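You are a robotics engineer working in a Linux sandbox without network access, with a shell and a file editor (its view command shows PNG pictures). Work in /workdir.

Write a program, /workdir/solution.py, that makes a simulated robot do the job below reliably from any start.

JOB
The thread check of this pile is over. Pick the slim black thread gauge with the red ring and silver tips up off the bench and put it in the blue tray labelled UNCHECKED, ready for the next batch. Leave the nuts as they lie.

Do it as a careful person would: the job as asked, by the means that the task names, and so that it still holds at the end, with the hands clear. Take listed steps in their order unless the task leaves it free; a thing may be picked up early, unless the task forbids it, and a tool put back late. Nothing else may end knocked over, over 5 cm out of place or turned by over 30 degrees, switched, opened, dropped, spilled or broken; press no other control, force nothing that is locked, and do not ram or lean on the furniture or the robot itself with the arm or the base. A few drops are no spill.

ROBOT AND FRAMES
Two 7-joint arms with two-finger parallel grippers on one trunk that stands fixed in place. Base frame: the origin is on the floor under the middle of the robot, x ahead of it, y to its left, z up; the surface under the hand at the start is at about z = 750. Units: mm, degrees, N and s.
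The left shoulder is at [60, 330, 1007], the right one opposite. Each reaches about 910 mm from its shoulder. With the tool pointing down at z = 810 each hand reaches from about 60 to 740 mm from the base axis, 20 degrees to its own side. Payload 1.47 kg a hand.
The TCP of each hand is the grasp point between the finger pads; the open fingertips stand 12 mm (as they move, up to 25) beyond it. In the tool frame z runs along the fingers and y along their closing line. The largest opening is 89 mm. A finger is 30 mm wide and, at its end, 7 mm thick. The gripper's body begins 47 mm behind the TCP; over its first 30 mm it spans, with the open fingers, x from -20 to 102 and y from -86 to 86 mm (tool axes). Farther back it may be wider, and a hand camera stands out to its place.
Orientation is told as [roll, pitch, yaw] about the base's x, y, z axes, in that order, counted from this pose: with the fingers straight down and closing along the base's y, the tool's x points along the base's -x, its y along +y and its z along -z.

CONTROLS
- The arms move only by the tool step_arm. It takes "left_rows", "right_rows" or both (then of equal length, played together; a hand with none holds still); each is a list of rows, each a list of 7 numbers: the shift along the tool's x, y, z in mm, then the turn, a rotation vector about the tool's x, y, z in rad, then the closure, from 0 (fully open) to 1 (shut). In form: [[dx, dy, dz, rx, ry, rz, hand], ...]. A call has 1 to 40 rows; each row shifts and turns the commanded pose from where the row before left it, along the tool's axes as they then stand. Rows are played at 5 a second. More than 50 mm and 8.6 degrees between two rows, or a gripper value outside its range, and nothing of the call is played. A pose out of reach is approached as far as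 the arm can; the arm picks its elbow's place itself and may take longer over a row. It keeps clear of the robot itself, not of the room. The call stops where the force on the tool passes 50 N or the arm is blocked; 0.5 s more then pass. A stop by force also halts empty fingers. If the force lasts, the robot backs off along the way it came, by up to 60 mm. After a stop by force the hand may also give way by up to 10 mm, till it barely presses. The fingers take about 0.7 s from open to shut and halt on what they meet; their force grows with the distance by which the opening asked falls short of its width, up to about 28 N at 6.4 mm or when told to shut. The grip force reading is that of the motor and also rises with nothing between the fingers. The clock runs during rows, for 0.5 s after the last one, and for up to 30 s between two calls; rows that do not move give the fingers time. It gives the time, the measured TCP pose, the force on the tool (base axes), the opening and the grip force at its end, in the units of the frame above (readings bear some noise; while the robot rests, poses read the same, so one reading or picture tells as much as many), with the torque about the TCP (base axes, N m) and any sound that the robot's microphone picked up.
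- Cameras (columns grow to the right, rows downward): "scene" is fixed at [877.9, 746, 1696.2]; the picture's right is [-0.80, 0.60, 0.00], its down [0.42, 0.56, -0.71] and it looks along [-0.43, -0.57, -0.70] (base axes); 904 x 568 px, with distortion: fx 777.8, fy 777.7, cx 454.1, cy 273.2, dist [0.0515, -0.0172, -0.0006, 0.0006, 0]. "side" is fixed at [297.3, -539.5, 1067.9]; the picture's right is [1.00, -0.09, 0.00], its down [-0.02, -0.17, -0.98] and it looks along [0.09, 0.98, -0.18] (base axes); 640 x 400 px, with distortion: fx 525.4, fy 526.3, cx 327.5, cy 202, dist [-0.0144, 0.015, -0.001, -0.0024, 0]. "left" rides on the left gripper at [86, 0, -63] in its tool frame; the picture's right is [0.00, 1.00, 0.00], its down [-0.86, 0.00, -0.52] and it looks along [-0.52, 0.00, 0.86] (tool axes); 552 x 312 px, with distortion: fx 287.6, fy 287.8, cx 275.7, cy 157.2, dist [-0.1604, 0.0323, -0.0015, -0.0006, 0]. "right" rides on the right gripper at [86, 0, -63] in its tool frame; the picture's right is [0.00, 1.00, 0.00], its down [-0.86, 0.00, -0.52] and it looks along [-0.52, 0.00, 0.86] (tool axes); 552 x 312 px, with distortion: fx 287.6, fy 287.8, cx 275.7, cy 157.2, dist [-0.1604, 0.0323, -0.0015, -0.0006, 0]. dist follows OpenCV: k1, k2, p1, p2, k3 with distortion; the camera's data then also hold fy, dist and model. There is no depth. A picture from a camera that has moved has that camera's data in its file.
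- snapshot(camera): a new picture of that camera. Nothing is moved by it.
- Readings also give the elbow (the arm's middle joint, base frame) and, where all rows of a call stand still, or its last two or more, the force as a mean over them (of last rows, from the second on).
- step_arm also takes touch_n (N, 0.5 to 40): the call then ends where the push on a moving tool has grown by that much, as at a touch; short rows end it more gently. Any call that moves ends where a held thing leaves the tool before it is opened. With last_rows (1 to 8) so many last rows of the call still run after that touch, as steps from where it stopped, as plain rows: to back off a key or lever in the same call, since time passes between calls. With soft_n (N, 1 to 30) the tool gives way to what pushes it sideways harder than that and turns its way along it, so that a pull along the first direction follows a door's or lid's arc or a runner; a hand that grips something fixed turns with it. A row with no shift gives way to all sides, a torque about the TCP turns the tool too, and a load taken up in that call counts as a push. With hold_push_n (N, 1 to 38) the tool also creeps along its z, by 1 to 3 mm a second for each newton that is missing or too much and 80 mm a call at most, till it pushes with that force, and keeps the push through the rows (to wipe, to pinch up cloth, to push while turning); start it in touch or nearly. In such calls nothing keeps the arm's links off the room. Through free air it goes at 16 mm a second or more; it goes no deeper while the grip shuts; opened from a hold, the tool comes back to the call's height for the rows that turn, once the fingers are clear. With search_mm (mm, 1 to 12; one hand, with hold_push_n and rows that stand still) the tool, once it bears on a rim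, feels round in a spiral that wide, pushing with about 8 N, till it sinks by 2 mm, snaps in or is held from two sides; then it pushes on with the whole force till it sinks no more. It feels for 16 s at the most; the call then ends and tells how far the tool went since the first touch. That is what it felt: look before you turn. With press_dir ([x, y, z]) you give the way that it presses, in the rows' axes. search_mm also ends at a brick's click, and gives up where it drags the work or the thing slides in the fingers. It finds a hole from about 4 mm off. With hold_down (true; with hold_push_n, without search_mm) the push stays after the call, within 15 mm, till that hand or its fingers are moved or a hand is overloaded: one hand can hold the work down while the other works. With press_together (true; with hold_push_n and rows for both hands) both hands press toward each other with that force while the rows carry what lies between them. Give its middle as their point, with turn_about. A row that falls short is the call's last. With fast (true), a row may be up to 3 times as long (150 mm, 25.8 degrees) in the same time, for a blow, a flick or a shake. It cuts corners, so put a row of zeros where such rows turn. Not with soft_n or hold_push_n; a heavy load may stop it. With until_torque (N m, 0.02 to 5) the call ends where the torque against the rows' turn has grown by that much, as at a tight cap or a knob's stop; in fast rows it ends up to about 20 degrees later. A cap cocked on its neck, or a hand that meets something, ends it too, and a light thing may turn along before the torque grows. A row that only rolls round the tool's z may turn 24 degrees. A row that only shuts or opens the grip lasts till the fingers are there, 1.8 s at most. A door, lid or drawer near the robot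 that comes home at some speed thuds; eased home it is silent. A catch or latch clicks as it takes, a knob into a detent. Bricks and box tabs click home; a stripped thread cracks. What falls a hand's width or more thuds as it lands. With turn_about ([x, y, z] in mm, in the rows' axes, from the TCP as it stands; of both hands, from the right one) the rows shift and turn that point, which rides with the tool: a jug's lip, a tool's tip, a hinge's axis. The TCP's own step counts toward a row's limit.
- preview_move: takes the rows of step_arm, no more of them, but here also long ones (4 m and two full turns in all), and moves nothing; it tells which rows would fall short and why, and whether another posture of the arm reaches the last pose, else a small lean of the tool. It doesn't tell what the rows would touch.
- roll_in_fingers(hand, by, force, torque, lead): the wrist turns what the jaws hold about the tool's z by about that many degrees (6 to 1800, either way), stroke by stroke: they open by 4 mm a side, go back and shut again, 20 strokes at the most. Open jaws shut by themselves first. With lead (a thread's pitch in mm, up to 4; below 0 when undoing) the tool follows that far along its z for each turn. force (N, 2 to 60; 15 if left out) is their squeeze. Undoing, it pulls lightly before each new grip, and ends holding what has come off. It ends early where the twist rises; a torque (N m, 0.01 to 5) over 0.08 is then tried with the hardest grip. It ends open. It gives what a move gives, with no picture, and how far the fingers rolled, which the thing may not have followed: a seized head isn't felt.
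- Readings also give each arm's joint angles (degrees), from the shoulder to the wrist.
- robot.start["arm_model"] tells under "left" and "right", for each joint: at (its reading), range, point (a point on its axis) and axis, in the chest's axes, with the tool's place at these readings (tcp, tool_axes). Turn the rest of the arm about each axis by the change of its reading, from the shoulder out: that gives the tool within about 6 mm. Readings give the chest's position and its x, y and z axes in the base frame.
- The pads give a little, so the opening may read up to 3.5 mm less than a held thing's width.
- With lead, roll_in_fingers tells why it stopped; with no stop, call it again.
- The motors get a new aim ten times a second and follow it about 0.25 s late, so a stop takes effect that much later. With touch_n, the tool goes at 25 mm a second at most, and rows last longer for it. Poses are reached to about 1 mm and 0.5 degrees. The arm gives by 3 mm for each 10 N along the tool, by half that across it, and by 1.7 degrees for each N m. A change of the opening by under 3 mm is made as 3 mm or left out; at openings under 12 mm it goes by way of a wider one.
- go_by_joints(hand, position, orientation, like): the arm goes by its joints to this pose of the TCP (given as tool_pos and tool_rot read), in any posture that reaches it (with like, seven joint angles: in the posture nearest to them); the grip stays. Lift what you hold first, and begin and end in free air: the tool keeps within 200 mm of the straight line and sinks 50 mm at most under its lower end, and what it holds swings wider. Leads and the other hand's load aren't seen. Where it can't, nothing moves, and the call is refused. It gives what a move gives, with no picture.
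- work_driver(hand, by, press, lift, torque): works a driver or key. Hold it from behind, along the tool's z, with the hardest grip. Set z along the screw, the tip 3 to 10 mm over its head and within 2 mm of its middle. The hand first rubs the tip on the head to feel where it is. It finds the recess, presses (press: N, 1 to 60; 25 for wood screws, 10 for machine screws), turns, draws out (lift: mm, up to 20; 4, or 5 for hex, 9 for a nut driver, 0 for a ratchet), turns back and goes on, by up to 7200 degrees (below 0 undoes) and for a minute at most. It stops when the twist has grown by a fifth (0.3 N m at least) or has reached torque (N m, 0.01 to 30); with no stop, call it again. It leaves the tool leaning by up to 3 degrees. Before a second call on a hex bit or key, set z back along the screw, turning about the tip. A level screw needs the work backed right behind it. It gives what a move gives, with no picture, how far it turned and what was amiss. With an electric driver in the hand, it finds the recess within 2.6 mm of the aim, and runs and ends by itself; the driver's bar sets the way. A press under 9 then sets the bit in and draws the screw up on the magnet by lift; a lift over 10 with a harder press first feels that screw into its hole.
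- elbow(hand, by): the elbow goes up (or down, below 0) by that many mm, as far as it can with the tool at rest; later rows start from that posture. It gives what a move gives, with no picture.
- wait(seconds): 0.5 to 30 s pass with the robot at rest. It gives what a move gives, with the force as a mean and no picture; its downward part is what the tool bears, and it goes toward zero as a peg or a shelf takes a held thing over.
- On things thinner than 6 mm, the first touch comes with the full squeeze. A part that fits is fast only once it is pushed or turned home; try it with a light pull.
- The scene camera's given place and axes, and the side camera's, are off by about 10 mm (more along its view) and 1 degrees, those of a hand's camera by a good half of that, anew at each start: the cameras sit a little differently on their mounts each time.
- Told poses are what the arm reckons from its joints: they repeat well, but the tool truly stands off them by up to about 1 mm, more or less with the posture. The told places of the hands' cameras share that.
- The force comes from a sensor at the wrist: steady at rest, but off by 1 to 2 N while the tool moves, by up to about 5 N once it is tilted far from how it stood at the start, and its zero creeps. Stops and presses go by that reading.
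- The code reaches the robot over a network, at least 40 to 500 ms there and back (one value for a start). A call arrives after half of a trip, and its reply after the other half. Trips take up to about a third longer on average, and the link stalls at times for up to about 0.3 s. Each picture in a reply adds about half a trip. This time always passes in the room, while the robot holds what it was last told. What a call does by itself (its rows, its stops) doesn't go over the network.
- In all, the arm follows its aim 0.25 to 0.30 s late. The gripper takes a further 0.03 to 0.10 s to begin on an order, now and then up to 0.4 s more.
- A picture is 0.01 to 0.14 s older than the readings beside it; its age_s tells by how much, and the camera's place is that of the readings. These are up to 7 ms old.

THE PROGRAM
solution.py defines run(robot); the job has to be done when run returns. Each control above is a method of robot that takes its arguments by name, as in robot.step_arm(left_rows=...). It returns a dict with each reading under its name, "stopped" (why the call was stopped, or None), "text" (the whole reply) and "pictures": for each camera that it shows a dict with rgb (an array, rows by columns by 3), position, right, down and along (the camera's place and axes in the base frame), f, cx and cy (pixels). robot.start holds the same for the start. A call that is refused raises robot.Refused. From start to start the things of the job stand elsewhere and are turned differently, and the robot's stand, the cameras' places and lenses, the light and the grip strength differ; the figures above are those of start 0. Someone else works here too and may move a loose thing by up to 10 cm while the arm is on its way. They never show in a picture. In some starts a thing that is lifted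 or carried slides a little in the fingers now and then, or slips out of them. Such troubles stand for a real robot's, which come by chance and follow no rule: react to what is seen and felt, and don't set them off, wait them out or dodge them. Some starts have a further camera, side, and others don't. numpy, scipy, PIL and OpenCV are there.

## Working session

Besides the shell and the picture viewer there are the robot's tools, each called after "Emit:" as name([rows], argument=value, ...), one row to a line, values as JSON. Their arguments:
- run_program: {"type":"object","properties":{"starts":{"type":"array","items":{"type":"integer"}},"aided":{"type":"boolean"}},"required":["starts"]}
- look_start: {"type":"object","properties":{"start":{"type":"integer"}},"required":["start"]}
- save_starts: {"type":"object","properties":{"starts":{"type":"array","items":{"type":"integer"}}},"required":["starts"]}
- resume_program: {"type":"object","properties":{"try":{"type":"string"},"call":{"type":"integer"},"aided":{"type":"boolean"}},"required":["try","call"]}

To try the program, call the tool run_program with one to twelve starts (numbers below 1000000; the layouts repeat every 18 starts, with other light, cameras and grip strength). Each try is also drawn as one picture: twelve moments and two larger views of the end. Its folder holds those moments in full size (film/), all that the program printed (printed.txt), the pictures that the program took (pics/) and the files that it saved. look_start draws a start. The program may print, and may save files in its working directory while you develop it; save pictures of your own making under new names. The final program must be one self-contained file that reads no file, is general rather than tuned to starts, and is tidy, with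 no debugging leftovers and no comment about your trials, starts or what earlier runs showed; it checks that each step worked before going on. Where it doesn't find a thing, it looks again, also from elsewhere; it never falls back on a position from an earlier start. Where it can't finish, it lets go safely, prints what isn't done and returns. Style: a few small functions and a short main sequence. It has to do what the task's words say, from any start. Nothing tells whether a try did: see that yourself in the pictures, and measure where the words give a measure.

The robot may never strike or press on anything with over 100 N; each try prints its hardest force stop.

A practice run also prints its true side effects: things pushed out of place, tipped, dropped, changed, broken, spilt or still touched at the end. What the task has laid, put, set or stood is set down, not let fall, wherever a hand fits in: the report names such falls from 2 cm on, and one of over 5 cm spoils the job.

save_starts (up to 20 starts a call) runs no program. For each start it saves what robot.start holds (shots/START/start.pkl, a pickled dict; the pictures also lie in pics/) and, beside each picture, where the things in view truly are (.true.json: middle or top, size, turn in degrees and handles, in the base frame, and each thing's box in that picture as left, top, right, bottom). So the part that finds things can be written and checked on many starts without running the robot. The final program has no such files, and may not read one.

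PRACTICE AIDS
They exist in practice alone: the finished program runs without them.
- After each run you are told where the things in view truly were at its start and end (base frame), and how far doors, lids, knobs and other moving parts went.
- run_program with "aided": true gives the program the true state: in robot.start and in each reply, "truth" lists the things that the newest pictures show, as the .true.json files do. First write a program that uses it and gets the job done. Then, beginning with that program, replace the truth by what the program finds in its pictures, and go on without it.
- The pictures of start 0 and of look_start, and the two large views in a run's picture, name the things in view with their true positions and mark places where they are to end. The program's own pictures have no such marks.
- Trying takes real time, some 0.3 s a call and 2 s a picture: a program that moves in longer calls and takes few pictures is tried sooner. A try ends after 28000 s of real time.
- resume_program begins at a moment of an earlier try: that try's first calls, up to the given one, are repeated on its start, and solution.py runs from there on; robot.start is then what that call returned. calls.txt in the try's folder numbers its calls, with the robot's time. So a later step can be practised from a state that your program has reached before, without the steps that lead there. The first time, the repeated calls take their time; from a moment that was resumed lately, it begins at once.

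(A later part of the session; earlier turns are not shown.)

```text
left go [473.  32. 850.] t 27.1 [473.6  31.3 849.5] [ -0.2  -0.2 115. ] [0.2, 0.0, -0.3] 10.4 27.8 [80.5, 23.2, -47.8, 116.3, 22.1, 49.9, -44.6]  [('CHANGED', 'thread gauge', ([473.0, 33.0, 829.0], -155.0, 90))]
   EXTRA ["left joints allow a turn about the tool's z of: [140.0, -240.0]"]
snap left []
left go [454.  73. 850.] t 28.2 [453.2  72.6 850. ] [1.00e-01 2.00e-01 1.15e+02] [0.1, -0.1, -0.2] 10.4 27.4 [83.2, 14.7, -51.4, 126.1, 16.4, 45.7, -43.9]  [('CHANGED', 'thread gauge', ([453.0, 74.0, 829.0], -155.0, 90))]
   EXTRA ["left joints allow a turn about the tool's z of: [140.0, -250.0]"]
snap left [('CHANGED', 'thread gauge', ([452.0, 74.0, 829.0], -155.0, 90))]
left go [454.  73. 792.] t 31.3 [453.2  72.8 791.5] [1.00e-01 2.00e-01 1.15e+02] [0.4, 0.0, -0.3] 10.4 27.9 [78.4, 23.4, -45.5, 127.3, 27.1, 39.0, -51.3]  [('CHANGED', 'thread gauge', ([453.0, 74.0, 771.0], -155.0, 90))]
   EXTRA ["left joints allow a turn about the tool's z of: [140.0, -250.0]"]
left go [454.  73. 768.] t 33.6 [454.3  73.  778.6] [1.00e-01 2.00e-01 1.15e+02] [0.2, -0.1, 0.3] 10.4 27.4 [76.6, 25.3, -43.4, 127.1, 29.1, 37.5, -52.8] stopped in row 9 (left hand): the force on the tool changed by as much as was asked; the commanded pose now li [('CHANGED', 'thread gauge', ([454.0, 74.0, 758.0], -155.0, 90))]
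   EXTRA ["left joints allow a turn about the tool's z of: [140.0, -250.0]"]
snap left []
left go [454.  73. 779.] t 34.8 [454.3  73.  778.7] [ -0.2  -0.2 115. ] [0.2, 0.2, 0.4] 24.8 0.0 [77.0, 25.5, -43.7, 127.0, 28.6, 37.6, -52.2]  [('CHANGED', 'thread gauge', ([458.0, 76.0, 758.0], -156.0, 90)), ('CHANGED', 'unchecked nuts tray', ([459.0, 75.0, 772.0], 114.0, 0))]
   EXTRA ["left joints allow a turn about the tool's z of: [140.0, -250.0]"]
left go [454.  73. 779.] t 35.8 [454.5  72.9 779.5] [ -0.2  -0.2 115.1] [0.2, -0.1, 0.1] 24.8 0.0 [77.1, 25.3, -43.8, 127.0, 28.5, 37.7, -52.0]  []
   EXTRA ["left joints allow a turn about the tool's z of: [140.0, -250.0]"]
left go [454.  73. 850.] t 37.2 [454.5  73.7 849.8] [ 5.00e-01 -1.00e-01  1.15e+02] [0.3, 0.0, -0.1] 24.8 0.0 [82.0, 15.0, -50.5, 125.5, 16.5, 46.4, -44.1]  []
   EXTRA ["left joints allow a turn about the tool's z of: [140.0, -250.0]"]
left go [454.  73. 930.] t 38.5 [454.6  72.4 930.2] [-3.000e-01  1.000e-01  1.151e+02] [0.1, -0.3, 0.5] 28.8 0.1 [85.3, 3.9, -53.0, 120.5, 3.5, 56.9, -34.4]  []
   EXTRA ["left joints allow a turn about the tool's z of: [140.0, -250.0]"]
snap left []
snap scene []

start 3: the program ran to its end; ended at 81 s after 65 calls; force stops 0; side effects: none; picture: runs/003_start3/film.png
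truly, at the start (base frame, mm): thread gauge middle [676.0, 173.0, 754.0], turned 168.0 degrees; unchecked nuts tray middle [576.0, -180.0, 772.0], turned 89.0 degrees; coupling nut middle [562.0, 284.0, 754.0], turned 38.0 degrees; coupling nut middle [578.0, 265.0, 754.0], turned 75.0 degrees; coupling nut middle [598.0, 258.0, 755.0], turned 110.0 degrees; coupling nut middle [596.0, 276.0, 754.0], turned 82.0 degrees; black cord middle [699.0, -129.0, 751.0]
truly, at the end (base frame, mm): thread gauge middle [577.0, -181.0, 758.0], turned 179.0 degrees; unchecked nuts tray middle [576.0, -180.0, 772.0], turned 89.0 degrees; black cord middle [699.0, -129.0, 751.0]; yellow rubber band middle [672.0, -43.0, 751.0]; clear bag of steel balls middle [781.0, -135.0, 762.0]; mobile phone middle [745.0, -300.0, 754.0], turned -80.0 degrees; small carton front flap middle [910.0, -191.0, 871.0], turned to -0.0 degrees (shut 0.0, open 170.0); tall clear plastic bag middle [930.0, -186.0, 900.0]; small brown carton middle [930.0, -190.0, 811.0], turned -90.0 degrees; small carton back flap middle [950.0, -191.0, 871.0], turned to -0.0 degrees (shut 0.0, open 170.0); pass tray middle [870.0, -460.0, 772.0], turned -90.0 degrees; parts basket middle [878.0, 117.0, 793.0], turned -93.0 degrees; coupling nut middle [636.0, 537.0, 754.0], turned -136.0 degrees
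truly, parts that move: small carton front flap turns from 0 (shut) to 170 (open) degrees: -0 at the start, -0 to -0 on the way, -0 at the end; small carton back flap turns from 0 (shut) to 170 (open) degrees: -0 at the start, -0 to -0 on the way, -0 at the end
low a turn about the tool's z of: [280.0, -90.0]"]
snap right []
right go [ 577. -135.  850.] t 68.2 [ 577.6 -135.6  850.4] [  0.2   0.  -91. ] [0.1, 0.2, -0.2] 10.1 27.2 [72.9, 42.6, -63.8, 104.0, 43.4, 61.9, -96.1]  [('CHANGED', 'thread gauge', ([578.0, -136.0, 830.0], 179.0, 90))]
   EXTRA ["right joints allow a turn about the tool's z of: [280.0, -90.0]"]
snap right []
right go [ 576. -180.  850.] t 69.5 [ 575.2 -179.3  848.8] [ -0.1   0.2 -90.9] [0.1, -0.5, -0.7] 10.1 26.8 [71.4, 40.8, -65.4, 107.8, 43.2, 60.7, -101.2]  [('CHANGED', 'thread gauge', ([575.0, -179.0, 829.0], 179.0, 90))]
   EXTRA ["right joints allow a turn about the tool's z of: [290.0, -90.0]"]
snap right [('CHANGED', 'thread gauge', ([575.0, -180.0, 829.0], 179.0, 90))]
right go [ 576. -180.  792.] t 72.6 [ 576.  -181.4  792.6] [  0.1  -0.2 -91. ] [0.2, 0.0, -0.2] 10.1 26.4 [67.3, 44.9, -58.7, 109.3, 47.6, 54.4, -103.5]  [('CHANGED', 'thread gauge', ([576.0, -182.0, 772.0], 179.0, 90))]
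   EXTRA ["right joints allow a turn about the tool's z of: [290.0, -140.0]"]
right go [ 576. -180.  768.] t 75.2 [ 576.5 -180.6  778.1] [ -0.2   0.1 -90.9] [0.3, 0.0, 0.9] 10.1 26.7 [66.3, 46.7, -57.5, 108.9, 49.7, 54.0, -104.8] stopped in row 10 (right hand): the force on the tool changed by as much as was asked; the commanded pose now  [('CHANGED', 'thread gauge', ([576.0, -181.0, 758.0], 179.0, 90))]
   EXTRA ["right joints allow a turn about the tool's z of: [290.0, -140.0]"]
snap right []
right go [ 576. -181.  779.] t 76.5 [ 576.4 -180.6  778.1] [ -0.3   0.1 -90.9] [0.1, -0.3, 0.4] 24.8 0.0 [66.3, 46.7, -57.5, 108.9, 49.7, 54.0, -104.8]  [('CHANGED', 'thread gauge', ([577.0, -181.0, 758.0], 179.0, 90))]
   EXTRA ["right joints allow a turn about the tool's z of: [290.0, -140.0]"]
right go [ 576. -181.  779.] t 77.5 [ 576.2 -180.1  779.1] [  0.1  -0.3 -90.9] [0.3, -0.3, 0.0] 24.8 0.1 [66.8, 46.6, -57.8, 109.1, 49.4, 53.6, -104.4]  []
   EXTRA ["right joints allow a turn about the tool's z of: [290.0, -140.0]"]
right go [ 576. -180.  850.] t 79.2 [ 576.1 -180.5  850.1] [  0.1   0.2 -91. ] [0.2, -0.6, -0.4] 24.8 0.0 [70.9, 39.9, -64.7, 108.0, 42.2, 60.1, -100.7]  []
   EXTRA ["right joints allow a turn about the tool's z of: [290.0, -90.0]"]
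right go [ 576. -180.  930.] t 80.2 [ 575.8 -179.6  929.1] [  0.1   0.  -90.9] [0.3, 0.4, -0.4] 28.8 0.1 [74.9, 34.3, -71.6, 103.1, 35.0, 68.8, -96.4]  []
   EXTRA ["right joints allow a turn about the tool's z of: [290.0, -90.0]"]
snap right []
snap scene []

start 4: the program ran to its end; ended at 46 s after 37 calls; force stops 0; side effects: none; picture: runs/003_start4/film.png
truly, at the start (base frame, mm): thread gauge middle [626.0, 123.0, 754.0], turned 168.0 degrees; unchecked nuts tray middle [465.0, -78.0, 772.0], turned -156.0 degrees; coupling nut middle [512.0, 234.0, 754.0], turned 38.0 degrees; coupling nut middle [528.0, 215.0, 754.0], turned 75.0 degrees; coupling nut middle [548.0, 208.0, 755.0], turned 110.0 degrees; coupling nut middle [546.0, 226.0, 754.0], turned 82.0 degrees; coupling nut middle [551.0, 286.0, 754.0], turned 174.0 degrees; coupling nut middle [566.0, 285.0, 754.0], turned 33.0 degrees; coupling nut middle [572.0, 307.0, 763.0], turned -35.0 degrees; coupling nut middle [554.0, 307.0, 754.0], turned 29.0 degrees; coupling nut middle [580.0, 276.0, 755.0], turned 145.0 degrees; coupling nut middle [591.0, 262.0, 754.0], turned 30.0 degrees; coupling nut middle [567.0, 305.0, 755.0], turned 34.0 degrees; coupling nut middle [597.0, 279.0, 754.0], turned -171.0 degrees; coupling nut middle [607.0, 291.0, 763.0], turned 34.0 degrees; coupling nut middle [586.0, 299.0, 754.0], turned -135.0 degrees
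truly, at the end (base frame, mm): thread gauge middle [466.0, -78.0, 758.0], turned 114.0 degrees; unchecked nuts tray middle [465.0, -78.0, 772.0], turned -156.0 degrees; yellow rubber band middle [622.0, -93.0, 751.0]; black cord middle [649.0, -179.0, 751.0]; clear bag of steel balls middle [731.0, -185.0, 762.0]; coupling nut middle [548.0, 208.0, 755.0], turned 110.0 degrees; coupling nut middle [528.0, 215.0, 754.0], turned 75.0 degrees; coupling nut middle [546.0, 226.0, 754.0], turned 82.0 degrees; coupling nut middle [512.0, 234.0, 754.0], turned 38.0 degrees; mobile phone middle [695.0, -350.0, 754.0], turned -80.0 degrees; coupling nut middle [591.0, 262.0, 754.0], turned 30.0 degrees; coupling nut middle [580.0, 276.0, 755.0], turned 145.0 degrees; coupling nut middle [631.0, 256.0, 755.0], turned 128.0 degrees; parts basket middle [828.0, 67.0, 793.0], turned -93.0 degrees; coupling nut middle [551.0, 286.0, 754.0], turned 174.0 degrees; coupling nut middle [566.0, 285.0, 754.0], turned 33.0 degrees
truly, parts that move: small carton front flap turns from 0 (shut) to 170 (open) degrees: -0 at the start, -0 to -0 on the way, -0 at the end; small carton back flap turns from 0 (shut) to 170 (open) degrees: -0 at the start, -0 to -0 on the way, -0 at the end
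[0.1, -0.1, -0.2] 10.5 28.0 [50.3, 30.8, -11.2, 95.4, 7.3, 54.5, 60.6]  [('CHANGED', 'thread gauge', ([507.0, -60.0, 829.0], 114.0, 90))]
   EXTRA ["left joints allow a turn about the tool's z of: [270.0, -140.0]"]
snap left []
left go [506. -60. 850.] t 32.6 [506.3 -59.7 850.8] [  -0.2    0.3 -156.2] [0.1, -0.5, -0.2] 10.5 27.5 [50.7, 30.8, -11.4, 95.2, 6.7, 54.8, 60.8]  [('CHANGED', 'thread gauge', ([507.0, -59.0, 830.0], 114.0, 90))]
   EXTRA ["left joints allow a turn about the tool's z of: [270.0, -140.0]"]
snap left []
left go [465. -78. 850.] t 34.1 [464.9 -77.1 849.8] [ 1.000e-01 -2.000e-01 -1.557e+02] [0.2, 0.0, -0.3] 10.5 28.6 [54.1, 27.4, -10.4, 100.5, 6.3, 52.7, 65.2]  [('CHANGED', 'thread gauge', ([465.0, -77.0, 829.0], 114.0, 90))]
   EXTRA ["left joints allow a turn about the tool's z of: [280.0, -140.0]"]
snap left []
left go [465. -78. 792.] t 37.5 [465.2 -79.2 792.1] [   0.     0.2 -155.8] [0.2, 0.1, -0.2] 10.5 27.8 [53.8, 33.0, -9.5, 102.2, 7.0, 45.3, 65.0]  [('CHANGED', 'thread gauge', ([466.0, -79.0, 771.0], 114.0, 90))]
   EXTRA ["left joints allow a turn about the tool's z of: [280.0, -140.0]"]
left go [465. -78. 768.] t 40.1 [465.3 -78.5 778.3] [   0.     0.2 -155.8] [-0.1, -0.2, 0.6] 10.5 27.8 [53.5, 34.4, -9.2, 102.4, 7.3, 43.7, 64.7] stopped in row 9 (left hand): the force on the tool changed by as much as was asked; the commanded pose now li [('CHANGED', 'thread gauge', ([466.0, -78.0, 758.0], 114.0, 90))]
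   EXTRA ["left joints allow a turn about the tool's z of: [280.0, -140.0]"]
snap left []
left go [465. -78. 779.] t 41.6 [465.  -78.5 778.3] [   0.    -0.3 -155.8] [0.0, -0.3, 0.0] 24.8 0.0 [53.1, 34.5, -9.0, 102.2, 7.7, 44.0, 64.3]  []
   EXTRA ["left joints allow a turn about the tool's z of: [280.0, -140.0]"]
left go [465. -78. 779.] t 42.8 [465.3 -78.5 779.4] [   0.     0.2 -155.8] [0.0, -0.2, 0.3] 24.8 0.1 [53.5, 34.3, -9.2, 102.5, 7.3, 43.7, 64.8]  []
   EXTRA ["left joints allow a turn about the tool's z of: [280.0, -140.0]"]
left go [465. -78. 850.] t 44.3 [465.  -77.9 849.7] [ 1.000e-01 -3.000e-01 -1.557e+02] [0.0, -0.2, 0.0] 24.8 0.0 [53.6, 27.4, -9.8, 100.4, 6.1, 52.6, 65.4]  []
   EXTRA ["left joints allow a turn about the tool's z of: [280.0, -140.0]"]
left go [465. -78. 930.] t 45.7 [465.6 -79.3 930.1] [-1.000e-01 -1.000e-01 -1.557e+02] [-0.3, -0.2, 0.2] 28.8 0.1 [53.6, 22.4, -10.1, 94.0, 4.4, 64.1, 66.7]  []
   EXTRA ["left joints allow a turn about the tool's z of: [250.0, -140.0]"]
snap left []
snap scene []

start 5: the program ran to its end; ended at 53 s after 37 calls; force stops 0; side effects: none; picture: runs/003_start5/film.png
truly, at the start (base frame, mm): thread gauge middle [676.0, 123.0, 754.0], turned 168.0 degrees; unchecked nuts tray middle [560.0, -62.0, 772.0], turned -79.0 degrees; coupling nut middle [562.0, 234.0, 754.0], turned 38.0 degrees; coupling nut middle [578.0, 215.0, 754.0], turned 75.0 degrees; coupling nut middle [596.0, 226.0, 754.0], turned 82.0 degrees; coupling nut middle [598.0, 208.0, 755.0], turned 110.0 degrees; coupling nut middle [601.0, 286.0, 754.0], turned 174.0 degrees; coupling nut middle [604.0, 307.0, 754.0], turned 29.0 degrees; coupling nut middle [622.0, 307.0, 763.0], turned -35.0 degrees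; coupling nut middle [616.0, 285.0, 754.0], turned 33.0 degrees; coupling nut middle [617.0, 305.0, 755.0], turned 34.0 degrees; coupling nut middle [630.0, 276.0, 755.0], turned 145.0 degrees; coupling nut middle [616.0, 328.0, 754.0], turned 5.0 degrees; coupling nut middle [641.0, 262.0, 754.0], turned 30.0 degrees; coupling nut middle [612.0, 354.0, 755.0], turned -25.0 degrees; coupling nut middle [636.0, 299.0, 754.0], turned -135.0 degrees
truly, at the end (base frame, mm): thread gauge middle [564.0, -62.0, 758.0], turned -169.0 degrees; unchecked nuts tray middle [561.0, -62.0, 772.0], turned -79.0 degrees; yellow rubber band middle [672.0, -93.0, 751.0]; black cord middle [699.0, -179.0, 751.0]; clear bag of steel balls middle [781.0, -185.0, 762.0]; coupling nut middle [598.0, 208.0, 755.0], turned 110.0 degrees; coupling nut middle [578.0, 215.0, 754.0], turned 75.0 degrees; coupling nut middle [596.0, 226.0, 754.0], turned 82.0 degrees; coupling nut middle [562.0, 234.0, 754.0], turned 38.0 degrees; parts basket middle [878.0, 67.0, 793.0], turned -93.0 degrees; coupling nut middle [641.0, 262.0, 754.0], turned 30.0 degrees; coupling nut middle [681.0, 256.0, 755.0], turned 128.0 degrees; mobile phone middle [745.0, -350.0, 754.0], turned -80.0 degrees; coupling nut middle [630.0, 276.0, 755.0], turned 145.0 degrees; coupling nut middle [659.0, 271.0, 755.0], turned 10.0 degrees; coupling nut middle [601.0, 286.0, 754.0], turned 174.0 degrees
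truly, parts that move: small carton front flap turns from 0 (shut) to 170 (open) degrees: -0 at the start, -0 to -0 on the way, -0 at the end
.] t 36.5 [ 568.5 -106.2  849.6] [1.000e-01 0.000e+00 1.008e+02] [-0.6, 0.4, -0.4] 10.1 27.5 [51.7, 48.5, -18.2, 67.0, 14.8, 66.7, -45.8]  [('CHANGED', 'thread gauge', ([569.0, -106.0, 829.0], -169.0, 90))]
   EXTRA ["left joints allow a turn about the tool's z of: [140.0, -230.0]"]
snap left [('CHANGED', 'thread gauge', ([570.0, -106.0, 830.0], -169.0, 90))]
left go [560. -62. 850.] t 38.5 [559.8 -61.9 850.8] [ 1.000e-01 -1.000e-01  1.012e+02] [-0.1, 0.4, -0.4] 10.1 28.0 [53.6, 40.7, -21.4, 81.0, 15.8, 61.3, -49.5]  [('CHANGED', 'thread gauge', ([560.0, -62.0, 830.0], -169.0, 90))]
   EXTRA ["left joints allow a turn about the tool's z of: [140.0, -240.0]"]
snap left []
left go [560. -62. 792.] t 42.4 [560.7 -61.9 791.8] [-5.000e-01  1.000e-01  1.013e+02] [-0.2, 0.3, -0.4] 10.1 27.9 [52.8, 45.1, -19.6, 83.7, 16.7, 53.7, -50.0]  [('CHANGED', 'thread gauge', ([561.0, -62.0, 771.0], -169.0, 90))]
   EXTRA ["left joints allow a turn about the tool's z of: [160.0, -240.0]"]
left go [560. -62. 768.] t 45.0 [560.6 -62.3 779.2] [-1.000e-01  3.000e-01  1.012e+02] [0.2, 0.4, 0.2] 10.1 28.4 [52.1, 46.3, -18.8, 83.6, 17.2, 52.6, -50.4] stopped in row 8 (left hand): the force on the tool changed by as much as was asked; the commanded pose now li [('CHANGED', 'thread gauge', ([561.0, -62.0, 759.0], -169.0, 90))]
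   EXTRA ["left joints allow a turn about the tool's z of: [160.0, -240.0]"]
snap left []
left go [561. -62. 780.] t 46.9 [560.6 -62.3 779.4] [ 1.000e-01 -2.000e-01  1.012e+02] [-0.7, 0.2, 0.7] 24.6 0.2 [52.1, 46.6, -18.8, 82.9, 17.0, 53.5, -50.2]  [('CHANGED', 'thread gauge', ([564.0, -62.0, 758.0], -169.0, 90)), ('CHANGED', 'unchecked nuts tray', ([561.0, -62.0, 772.0], -79.0, 0))]
   EXTRA ["left joints allow a turn about the tool's z of: [160.0, -240.0]"]
left go [561. -62. 780.] t 48.2 [560.6 -62.3 779.4] [ 1.000e-01 -2.000e-01  1.012e+02] [-0.6, 0.2, 0.5] 24.6 0.1 [52.1, 46.6, -18.8, 82.9, 17.0, 53.5, -50.2]  []
   EXTRA ["left joints allow a turn about the tool's z of: [160.0, -240.0]"]
left go [561. -62. 850.] t 49.9 [560.2 -61.7 850. ] [  0.    0.  101.2] [-0.4, 0.3, -0.4] 24.6 0.2 [52.3, 40.4, -19.6, 81.2, 14.3, 60.8, -48.8]  []
   EXTRA ["left joints allow a turn about the tool's z of: [140.0, -240.0]"]
left go [561. -62. 930.] t 51.5 [560.7 -62.2 930.4] [  0.    0.  101.2] [-0.7, 0.6, 0.0] 28.5 0.1 [51.4, 36.4, -19.6, 73.9, 12.1, 71.6, -47.2]  []
   EXTRA ["left joints allow a turn about the tool's z of: [140.0, -240.0]"]
snap left []
snap scene []

start 6: the program ran to its end; ended at 47 s after 37 calls; force stops 0; side effects: none; picture: runs/003_start6/film.png
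truly, at the start (base frame, mm): thread gauge middle [676.0, 123.0, 754.0], turned 168.0 degrees; unchecked nuts tray middle [522.0, -69.0, 772.0], turned -21.0 degrees; yellow rubber band middle [672.0, -93.0, 751.0]; black cord middle [699.0, -179.0, 751.0]; clear bag of steel balls middle [781.0, -185.0, 762.0]; coupling nut middle [562.0, 234.0, 754.0], turned 38.0 degrees; coupling nut middle [578.0, 215.0, 754.0], turned 75.0 degrees; coupling nut middle [596.0, 226.0, 754.0], turned 82.0 degrees; coupling nut middle [598.0, 208.0, 755.0], turned 110.0 degrees
truly, at the end (base frame, mm): thread gauge middle [521.0, -70.0, 758.0], turned -111.0 degrees; unchecked nuts tray middle [522.0, -69.0, 772.0], turned -21.0 degrees; yellow rubber band middle [672.0, -93.0, 751.0]; black cord middle [699.0, -179.0, 751.0]; clear bag of steel balls middle [781.0, -185.0, 762.0]; coupling nut middle [598.0, 208.0, 755.0], turned 110.0 degrees; coupling nut middle [578.0, 215.0, 754.0], turned 75.0 degrees; coupling nut middle [596.0, 226.0, 754.0], turned 82.0 degrees; coupling nut middle [562.0, 234.0, 754.0], turned 38.0 degrees; coupling nut middle [641.0, 262.0, 754.0], turned 30.0 degrees; mobile phone middle [745.0, -350.0, 754.0], turned -80.0 degrees; coupling nut middle [630.0, 276.0, 755.0], turned 145.0 degrees; coupling nut middle [681.0, 256.0, 755.0], turned 128.0 degrees; coupling nut middle [601.0, 286.0, 754.0], turned 174.0 degrees; parts basket middle [878.0, 67.0, 793.0], turned -93.0 degrees; coupling nut middle [616.0, 285.0, 754.0], turned 33.0 degrees
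truly, parts that move: small carton front flap turns from 0 (shut) to 170 (open) degrees: -0 at the start, -0 to -0 on the way, -0 at the end
.1, 73.4, 24.6, 66.0, 5.9]  [('CHANGED', 'thread gauge', ([564.0, -86.0, 829.0], -111.0, 90))]
   EXTRA ["left joints allow a turn about the tool's z of: [200.0, -180.0]"]
snap left []
left go [564. -85. 850.] t 33.3 [564.3 -85.1 850.5] [ 0.000e+00 -1.000e-01  1.589e+02] [0.0, 0.0, -0.5] 10.3 27.9 [59.8, 47.1, -31.1, 73.6, 24.5, 65.9, 5.8]  [('CHANGED', 'thread gauge', ([564.0, -85.0, 830.0], -111.0, 90))]
   EXTRA ["left joints allow a turn about the tool's z of: [200.0, -180.0]"]
snap left []
left go [522. -69. 850.] t 34.7 [521.5 -68.4 849.5] [ 0.000e+00 -1.000e-01  1.589e+02] [0.2, 0.0, -0.5] 10.3 27.9 [67.3, 38.8, -34.5, 89.2, 24.3, 59.8, 5.3]  [('CHANGED', 'thread gauge', ([521.0, -68.0, 829.0], -111.0, 90))]
   EXTRA ["left joints allow a turn about the tool's z of: [200.0, -190.0]"]
snap left []
left go [522. -69. 792.] t 38.0 [522.6 -69.2 791.6] [ -0.3   0.2 159. ] [0.1, 0.2, -0.5] 10.3 28.0 [65.8, 43.7, -31.5, 90.9, 26.4, 53.0, 4.2]  [('CHANGED', 'thread gauge', ([522.0, -69.0, 771.0], -111.0, 90))]
   EXTRA ["left joints allow a turn about the tool's z of: [220.0, -190.0]"]
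left go [522. -69. 768.] t 40.4 [521.9 -69.7 778.5] [ -0.3   0.2 158.9] [-0.1, 0.4, 0.5] 10.3 27.8 [65.4, 44.8, -30.7, 91.0, 26.8, 51.6, 4.0] stopped in row 9 (left hand): the force on the tool changed by as much as was asked; the commanded pose now li [('CHANGED', 'thread gauge', ([522.0, -70.0, 758.0], -111.0, 90))]
   EXTRA ["left joints allow a turn about the tool's z of: [220.0, -190.0]"]
snap left []
left go [522. -70. 779.] t 41.9 [522.  -69.7 778.6] [  0.   -0.2 158.9] [0.1, 0.2, -0.2] 24.7 0.1 [64.9, 44.9, -30.5, 90.7, 27.1, 52.1, 3.7]  [('CHANGED', 'thread gauge', ([521.0, -70.0, 758.0], -111.0, 90))]
   EXTRA ["left joints allow a turn about the tool's z of: [220.0, -190.0]"]
left go [522. -70. 779.] t 43.0 [522.  -69.6 779.6] [  0.4   0.2 158.9] [0.0, 0.2, -0.1] 24.7 0.1 [64.9, 44.4, -30.4, 91.3, 27.3, 51.4, 3.4]  []
   EXTRA ["left joints allow a turn about the tool's z of: [220.0, -190.0]"]
left go [522. -70. 850.] t 44.5 [521.9 -69.1 849.3] [1.00e-01 0.00e+00 1.59e+02] [0.0, 0.4, -0.3] 24.7 0.0 [65.9, 38.3, -32.5, 89.2, 22.9, 59.3, 6.2]  []
   EXTRA ["left joints allow a turn about the tool's z of: [200.0, -180.0]"]
left go [522. -70. 930.] t 46.0 [522.1 -70.2 930.4] [ -0.2   0.  159. ] [0.0, 0.3, -0.2] 28.8 0.0 [67.0, 34.1, -35.6, 82.4, 20.1, 70.1, 8.2]  []
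   EXTRA ["left joints allow a turn about the tool's z of: [200.0, -180.0]"]
snap left []
snap scene []

start 7: the program ran to its end; ended at 44 s after 37 calls; force stops 0; side effects: none; picture: runs/003_start7/film.png
truly, at the start (base frame, mm): thread gauge middle [576.0, 73.0, 754.0], turned 168.0 degrees; unchecked nuts tray middle [433.0, -205.0, 772.0], turned -104.0 degrees; coupling nut middle [478.0, 165.0, 754.0], turned 75.0 degrees; coupling nut middle [498.0, 158.0, 755.0], turned 110.0 degrees; coupling nut middle [462.0, 184.0, 754.0], turned 38.0 degrees; coupling nut middle [496.0, 176.0, 754.0], turned 82.0 degrees; coupling nut middle [541.0, 212.0, 754.0], turned 30.0 degrees; coupling nut middle [501.0, 236.0, 754.0], turned 174.0 degrees; coupling nut middle [530.0, 226.0, 755.0], turned 145.0 degrees; coupling nut middle [516.0, 235.0, 754.0], turned 33.0 degrees; coupling nut middle [522.0, 257.0, 763.0], turned -35.0 degrees; coupling nut middle [547.0, 229.0, 754.0], turned -171.0 degrees; coupling nut middle [559.0, 221.0, 755.0], turned 10.0 degrees; coupling nut middle [557.0, 241.0, 763.0], turned 34.0 degrees; coupling nut middle [504.0, 257.0, 754.0], turned 29.0 degrees; coupling nut middle [581.0, 206.0, 755.0], turned 128.0 degrees
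truly, at the end (base frame, mm): thread gauge middle [433.0, -205.0, 758.0], turned 166.0 degrees; unchecked nuts tray middle [433.0, -205.0, 772.0], turned -104.0 degrees; yellow rubber band middle [572.0, -143.0, 751.0]; black cord middle [599.0, -229.0, 751.0]; clear bag of steel balls middle [681.0, -235.0, 762.0]; mobile phone middle [645.0, -400.0, 754.0], turned -80.0 degrees; small carton front flap middle [810.0, -291.0, 871.0], turned to -0.0 degrees (shut 0.0, open 170.0); coupling nut middle [498.0, 158.0, 755.0], turned 110.0 degrees; tall clear plastic bag middle [830.0, -286.0, 900.0]; coupling nut middle [478.0, 165.0, 754.0], turned 75.0 degrees; coupling nut middle [496.0, 176.0, 754.0], turned 82.0 degrees; coupling nut middle [462.0, 184.0, 754.0], turned 38.0 degrees; small brown carton middle [830.0, -290.0, 811.0], turned -90.0 degrees; small carton back flap middle [850.0, -291.0, 871.0], turned to -0.0 degrees (shut 0.0, open 170.0); parts basket middle [778.0, 17.0, 793.0], turned -93.0 degrees
truly, parts that move: small carton front flap turns from 0 (shut) to 170 (open) degrees: -0 at the start, -0 to -0 on the way, -0 at the end; small carton back flap turns from 0 (shut) to 170 (open) degrees: -0 at the start, -0 to -0 on the way, -0 at the end
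d gauge', ([425.0, -249.0, 830.0], 166.0, 90))]
   EXTRA ["left joints allow a turn about the tool's z of: [140.0, -240.0]"]
snap left [('CHANGED', 'thread gauge', ([424.0, -249.0, 830.0], 166.0, 90))]
left go [ 422. -249.  850.] t 30.5 [ 421.4 -249.1  849.9] [ 0.   0.1 75.8] [-0.1, 0.4, 0.0] 10.4 27.4 [57.5, 50.6, 1.0, 61.3, -0.7, 68.1, -45.8]  [('CHANGED', 'thread gauge', ([421.0, -249.0, 829.0], 166.0, 90))]
   EXTRA ["left joints allow a turn about the tool's z of: [140.0, -240.0]"]
snap left []
left go [ 433. -205.  850.] t 31.9 [ 432.5 -205.5  850.2] [ 0.3  0.  76.3] [-0.1, 0.1, -0.2] 10.4 27.5 [54.4, 42.8, 1.0, 74.6, -0.5, 62.8, -48.3]  [('CHANGED', 'thread gauge', ([432.0, -205.0, 829.0], 166.0, 90))]
   EXTRA ["left joints allow a turn about the tool's z of: [140.0, -240.0]"]
snap left [('CHANGED', 'thread gauge', ([433.0, -205.0, 829.0], 166.0, 90))]
left go [ 433. -205.  792.] t 35.2 [ 434.4 -203.9  791.8] [-0.1  0.  76.3] [-0.1, 0.5, -0.3] 10.4 27.6 [55.4, 46.9, -0.6, 77.7, 0.5, 55.4, -49.0]  [('CHANGED', 'thread gauge', ([434.0, -204.0, 771.0], 166.0, 90))]
   EXTRA ["left joints allow a turn about the tool's z of: [140.0, -250.0]"]
left go [ 433. -205.  768.] t 37.7 [ 433.2 -205.   778.3] [-0.1  0.1 76.3] [0.3, 0.0, 0.1] 10.4 27.9 [55.4, 48.1, -0.4, 77.9, 0.4, 53.9, -48.8] stopped in row 9 (left hand): the force on the tool changed by as much as was asked; the commanded pose now li [('CHANGED', 'thread gauge', ([433.0, -205.0, 758.0], 166.0, 90))]
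   EXTRA ["left joints allow a turn about the tool's z of: [140.0, -250.0]"]
snap left []
left go [ 433. -205.  779.] t 39.1 [ 433.2 -204.9  778.3] [-0.1  0.1 76.3] [0.1, 0.2, 0.0] 24.8 0.0 [55.4, 48.1, -0.4, 77.9, 0.4, 53.9, -48.8]  []
   EXTRA ["left joints allow a turn about the tool's z of: [140.0, -250.0]"]
left go [ 433. -205.  779.] t 40.4 [ 431.9 -204.1  779.3] [ 0.2 -0.6 76.3] [0.2, 0.1, 0.0] 24.8 0.1 [55.6, 48.4, -0.5, 77.2, 0.1, 55.1, -48.5]  []
   EXTRA ["left joints allow a turn about the tool's z of: [140.0, -250.0]"]
left go [ 432. -204.  850.] t 42.1 [ 433.1 -204.4  850. ] [ 0.   0.  76.3] [0.1, 0.2, 0.3] 24.8 0.1 [55.0, 42.5, 0.2, 75.3, -0.1, 62.3, -48.6]  []
   EXTRA ["left joints allow a turn about the tool's z of: [140.0, -240.0]"]
left go [ 432. -204.  930.] t 43.4 [ 431.5 -203.7  929.2] [ 0.2  0.4 76.3] [0.1, 0.3, -0.5] 28.8 0.1 [54.3, 38.6, 1.0, 68.7, -0.2, 72.7, -48.5]  []
   EXTRA ["left joints allow a turn about the tool's z of: [140.0, -240.0]"]
snap left []
snap scene []

start 8: the program ran to its end; ended at 86 s after 65 calls; force stops 0; side effects: none; picture: runs/003_start8/film.png
truly, at the start (base frame, mm): thread gauge middle [626.0, 123.0, 754.0], turned 168.0 degrees; unchecked nuts tray middle [449.0, -291.0, 772.0], turned -18.0 degrees; coupling nut middle [512.0, 234.0, 754.0], turned 38.0 degrees; coupling nut middle [528.0, 215.0, 754.0], turned 75.0 degrees; black cord middle [649.0, -179.0, 751.0]; coupling nut middle [548.0, 208.0, 755.0], turned 110.0 degrees; coupling nut middle [546.0, 226.0, 754.0], turned 82.0 degrees; mobile phone middle [695.0, -350.0, 754.0], turned -80.0 degrees; yellow rubber band middle [622.0, -93.0, 751.0]; coupling nut middle [551.0, 286.0, 754.0], turned 174.0 degrees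; coupling nut middle [566.0, 285.0, 754.0], turned 33.0 degrees; coupling nut middle [580.0, 276.0, 755.0], turned 145.0 degrees; coupling nut middle [591.0, 262.0, 754.0], turned 30.0 degrees; coupling nut middle [554.0, 307.0, 754.0], turned 29.0 degrees; coupling nut middle [572.0, 307.0, 763.0], turned -35.0 degrees; clear bag of steel balls middle [731.0, -185.0, 762.0]
truly, at the end (base frame, mm): thread gauge middle [448.0, -290.0, 758.0], turned 72.0 degrees; unchecked nuts tray middle [449.0, -291.0, 772.0], turned -18.0 degrees; black cord middle [649.0, -179.0, 751.0]; mobile phone middle [695.0, -350.0, 754.0], turned -80.0 degrees; yellow rubber band middle [622.0, -93.0, 751.0]; clear bag of steel balls middle [731.0, -185.0, 762.0]; small carton front flap middle [860.0, -241.0, 871.0], turned to -0.0 degrees (shut 0.0, open 170.0); tall clear plastic bag middle [880.0, -236.0, 900.0]; coupling nut middle [593.0, 449.0, 754.0], turned 157.0 degrees
truly, parts that move: small carton front flap turns from 0 (shut) to 170 (open) degrees: -0 at the start, -0 to -0 on the way, -0 at the end; small carton back flap turns from 0 (shut) to 170 (open) degrees: -0 at the start, -0 to -0 on the way, -0 at the end
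ol's z of: [190.0, -190.0]"]
snap right []
right go [ 492. -305.  850.] t 73.9 [ 492.4 -305.5  850.9] [ -0.3   0.  162.1] [0.2, 0.1, -0.3] 9.9 27.9 [39.9, 3.7, -36.8, 134.4, 3.7, 42.6, 18.3]  [('CHANGED', 'thread gauge', ([491.0, -304.0, 831.0], 72.0, 90))]
   EXTRA ["right joints allow a turn about the tool's z of: [190.0, -190.0]"]
snap right []
right go [ 449. -291.  850.] t 75.1 [ 448.8 -289.7  849.7] [1.00e-01 1.00e-01 1.62e+02] [-0.2, -0.1, -0.3] 9.9 27.7 [40.8, -5.1, -35.0, 143.0, -4.6, 41.3, 27.5]  [('CHANGED', 'thread gauge', ([448.0, -289.0, 829.0], 72.0, 90))]
   EXTRA ["right joints allow a turn about the tool's z of: [150.0, -240.0]"]
snap right [('CHANGED', 'thread gauge', ([447.0, -289.0, 829.0], 72.0, 90))]
right go [ 449. -291.  792.] t 78.3 [ 448.7 -292.5  792.3] [1.00e-01 0.00e+00 1.62e+02] [0.2, -0.2, -0.2] 9.9 27.9 [47.6, 5.8, -41.3, 145.2, 7.2, 30.8, 18.3]  [('CHANGED', 'thread gauge', ([447.0, -292.0, 772.0], 72.0, 90))]
   EXTRA ["right joints allow a turn about the tool's z of: [190.0, -190.0]"]
right go [ 449. -291.  768.] t 80.8 [ 449.  -291.8  778.7] [1.00e-01 0.00e+00 1.62e+02] [0.4, 0.2, 0.2] 9.9 26.9 [46.5, 8.8, -39.4, 145.2, 11.5, 28.5, 15.2] stopped in row 9 (right hand): the force on the tool changed by as much as was asked; the commanded pose now l [('CHANGED', 'thread gauge', ([448.0, -291.0, 758.0], 72.0, 90))]
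   EXTRA ["right joints allow a turn about the tool's z of: [190.0, -190.0]"]
snap right []
right go [ 449. -292.  779.] t 82.2 [ 449.2 -290.7  778.7] [1.00e-01 0.00e+00 1.62e+02] [0.3, 0.1, 0.2] 24.8 0.1 [46.5, 8.9, -39.3, 145.1, 11.5, 28.5, 15.4]  [('CHANGED', 'thread gauge', ([448.0, -290.0, 758.0], 72.0, 90))]
   EXTRA ["right joints allow a turn about the tool's z of: [190.0, -190.0]"]
right go [ 449. -292.  779.] t 83.2 [ 449.  -291.8  779.8] [ -0.4   0.  162. ] [-0.1, 0.1, 0.3] 24.8 0.1 [46.2, 8.5, -39.3, 145.3, 12.0, 28.5, 14.6]  []
   EXTRA ["right joints allow a turn about the tool's z of: [200.0, -190.0]"]
right go [ 449. -292.  850.] t 84.7 [ 449.1 -292.3  849.4] [  0.    0.2 162.1] [-0.1, 0.0, 0.2] 24.8 0.1 [46.6, -5.6, -41.1, 143.1, -5.8, 41.1, 27.9]  []
   EXTRA ["right joints allow a turn about the tool's z of: [150.0, -240.0]"]
right go [ 449. -292.  930.] t 85.9 [ 449.1 -292.1  930.5] [ 0.00e+00 -1.00e-01  1.62e+02] [0.2, 0.2, 0.4] 28.4 0.1 [44.1, -15.6, -36.7, 136.2, -11.0, 57.1, 32.5]  []
   EXTRA ["right joints allow a turn about the tool's z of: [150.0, -250.0]"]
snap right []
snap scene []

start 15: the program ran to its end; ended at 97 s after 65 calls; force stops 0; side effects: none; picture: runs/003_start15/film.png
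truly, at the start (base frame, mm): thread gauge middle [676.0, 73.0, 754.0], turned 168.0 degrees; unchecked nuts tray middle [523.0, -274.0, 772.0], turned 84.0 degrees; coupling nut middle [614.0, 576.0, 754.0], turned 170.0 degrees; coupling nut middle [640.0, 565.0, 754.0], turned -141.0 degrees; coupling nut middle [636.0, 437.0, 754.0], turned -136.0 degrees; coupling nut middle [661.0, 464.0, 754.0], turned 135.0 degrees; coupling nut middle [658.0, 436.0, 754.0], turned 162.0 degrees; coupling nut middle [643.0, 399.0, 754.0], turned 157.0 degrees; coupling nut middle [678.0, 468.0, 754.0], turned 171.0 degrees; coupling nut middle [638.0, 332.0, 755.0], turned 44.0 degrees; coupling nut middle [612.0, 304.0, 755.0], turned -25.0 degrees; coupling nut middle [676.0, 376.0, 755.0], turned -44.0 degrees; coupling nut middle [657.0, 348.0, 754.0], turned -40.0 degrees; yellow rubber band middle [672.0, -143.0, 751.0]
truly, at the end (base frame, mm): thread gauge middle [524.0, -274.0, 758.0], turned 174.0 degrees; unchecked nuts tray middle [523.0, -274.0, 772.0], turned 84.0 degrees; black cord middle [699.0, -229.0, 751.0]; yellow rubber band middle [672.0, -143.0, 751.0]; mobile phone middle [745.0, -400.0, 754.0], turned -80.0 degrees; clear bag of steel balls middle [781.0, -235.0, 762.0]; small carton front flap middle [910.0, -291.0, 871.0], turned to -0.0 degrees (shut 0.0, open 170.0); tall clear plastic bag middle [930.0, -286.0, 900.0]; small brown carton middle [930.0, -290.0, 811.0], turned -90.0 degrees
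truly, parts that move: small carton front flap turns from 0 (shut) to 170 (open) degrees: -0 at the start, -0 to -0 on the way, -0 at the end
', 'thread gauge', ([527.0, -229.0, 828.0], 174.0, 90))]
   EXTRA ["right joints allow a turn about the tool's z of: [290.0, -100.0]"]
snap right []
right go [ 528. -229.  850.] t 80.9 [ 527.8 -230.3  849.9] [ -0.1   0.  -95.9] [0.2, 0.2, -0.3] 9.9 27.2 [54.3, 14.8, -43.6, 124.0, 14.1, 46.1, -82.3]  [('CHANGED', 'thread gauge', ([527.0, -230.0, 829.0], 174.0, 90))]
   EXTRA ["right joints allow a turn about the tool's z of: [290.0, -100.0]"]
snap right []
right go [ 523. -274.  850.] t 82.8 [ 523.3 -274.   850.2] [ -0.1   0.  -96.4] [0.2, 0.1, -0.2] 9.9 28.0 [51.1, 12.4, -45.2, 126.7, 12.4, 45.3, -85.9]  [('CHANGED', 'thread gauge', ([523.0, -274.0, 829.0], 174.0, 90))]
   EXTRA ["right joints allow a turn about the tool's z of: [290.0, -90.0]"]
snap right []
right go [ 523. -274.  792.] t 86.6 [ 523.3 -274.2  792.1] [ -0.1   0.  -96.4] [0.0, 0.1, -0.4] 9.9 27.6 [47.8, 21.1, -40.9, 128.2, 22.6, 37.9, -93.0]  [('CHANGED', 'thread gauge', ([523.0, -275.0, 771.0], 174.0, 90))]
   EXTRA ["right joints allow a turn about the tool's z of: [300.0, -90.0]"]
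right go [ 523. -274.  768.] t 89.3 [ 523.3 -273.7  778.9] [ -0.1   0.  -96.4] [0.2, -0.1, 0.3] 9.9 27.8 [46.3, 22.9, -39.0, 128.2, 24.5, 36.2, -94.3] stopped in row 9 (right hand): the force on the tool changed by as much as was asked; the commanded pose now l [('CHANGED', 'thread gauge', ([523.0, -274.0, 758.0], 174.0, 90))]
   EXTRA ["right joints allow a turn about the tool's z of: [300.0, -90.0]"]
snap right []
right go [ 523. -274.  779.] t 91.3 [ 523.2 -273.6  778.9] [  0.2   0.3 -96.4] [0.1, 0.1, 0.2] 24.8 0.0 [46.2, 22.6, -38.9, 128.6, 24.9, 35.6, -94.7]  [('CHANGED', 'thread gauge', ([524.0, -274.0, 758.0], 174.0, 90))]
   EXTRA ["right joints allow a turn about the tool's z of: [300.0, -90.0]"]
right go [ 523. -274.  779.] t 92.6 [ 523.  -273.4  779.9] [  0.2  -0.4 -96.4] [0.2, 0.3, 0.2] 24.8 0.1 [46.9, 22.7, -39.4, 128.5, 23.9, 35.9, -93.6]  []
   EXTRA ["right joints allow a turn about the tool's z of: [300.0, -90.0]"]
right go [ 523. -273.  850.] t 94.4 [ 523.6 -273.9  849.6] [  0.1   0.  -96.3] [0.2, 0.3, 0.0] 24.8 0.1 [51.0, 12.4, -45.0, 126.9, 12.4, 44.9, -85.8]  []
   EXTRA ["right joints allow a turn about the tool's z of: [290.0, -90.0]"]
right go [ 523. -273.  930.] t 95.8 [ 522.3 -274.1  930.4] [  0.1   0.  -96.3] [0.3, 0.2, 0.3] 28.7 0.0 [52.7, 2.0, -46.2, 121.6, 1.7, 56.9, -78.0]  []
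   EXTRA ["right joints allow a turn about the tool's z of: [290.0, -90.0]"]
snap right []
snap scene []
```

```bash
cd /workdir; cat runs/003_*/printed.txt | grep EXTRA | grep -v "joints allow a turn about the tool's z of: \[[-0-9., ]*\]\"\]$" | cut -c1-250 | sort | uniq -c | head; cat runs/003_*/printed.txt | grep -o "stopped in.\{60\}" | sed 's/row [0-9]*//' | sort | uniq -c; grep -h "768\.\]" runs/003_start{3,15}/printed.txt | cut -c1-100;  ls runs/003_start1/pics | grep png | tr '\n' ' '; python -c "
import cv2,numpy as np,glob
rows=[]
for s in (1,3,8):
    fs=sorted(f for f in glob.glob(f'runs/003_start{s}/pics/*.png') if '000_' not in f and 'scene' not in f)
    rows.append(np.hstack([cv2.imread(fs[i]) for i in (0,1,-4)]))
cv2.imwrite('dev/o.png',np.vstack(rows))"
```

```text
      8 stopped in  (left hand): the force on the tool changed by as muc
     12 stopped in  (left hand): the force on the tool changed by as much
      4 stopped in  (right hand): the force on the tool changed by as mu
      2 stopped in  (right hand): the force on the tool changed by as muc
left go [676. 173. 768.] t 25.7 [675.7 172.5 774.6] [ 0.2 -0.2 78.1] [-0.4, 0.0, 0.6] 28.8 0.0 [38.0
left go [576.   0. 768.] t 39.0 [ 5.762e+02 -3.000e-01  7.750e+02] [ 0.4  0.1 78.1] [0.0, -0.3, 0.3]
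right go [575.   1. 768.] t 60.9 [575.1   1.  774.3] [ 0.000e+00  1.000e-01 -1.023e+02] [0.4, -0.6, 
right go [ 576. -180.  768.] t 75.2 [ 576.5 -180.6  778.1] [ -0.2   0.1 -90.9] [0.3, 0.0, 0.9] 10.1 
left go [676.  73. 768.] t 29.7 [676.2  72.4 774.7] [-1.000e-01 -3.000e-01 -1.016e+02] [-0.1, -0.2, 
left go [550.   0. 768.] t 45.0 [5.495e+02 3.000e-01 7.752e+02] [ 1.000e-01  0.000e+00 -1.021e+02] [
right go [551.   1. 768.] t 70.8 [550.5   1.7 774.8] [-1.00e-01  0.00e+00 -1.02e+02] [0.3, 0.0, 0.1]
right go [ 523. -274.  768.] t 89.3 [ 523.3 -273.7  778.9] [ -0.1   0.  -96.4] [0.2, -0.1, 0.3] 9.9 
000_left.png 000_right.png 000_scene.png 000_side.png 004_left.png 006_left.png 009_left.png 011_left.png 012_scene.png 014_left.png 016_left.png 019_left.png 026_left.png 029_left.png 031_left.png 033_left.png 037_left.png 043_left.png 044_scene.png 
```

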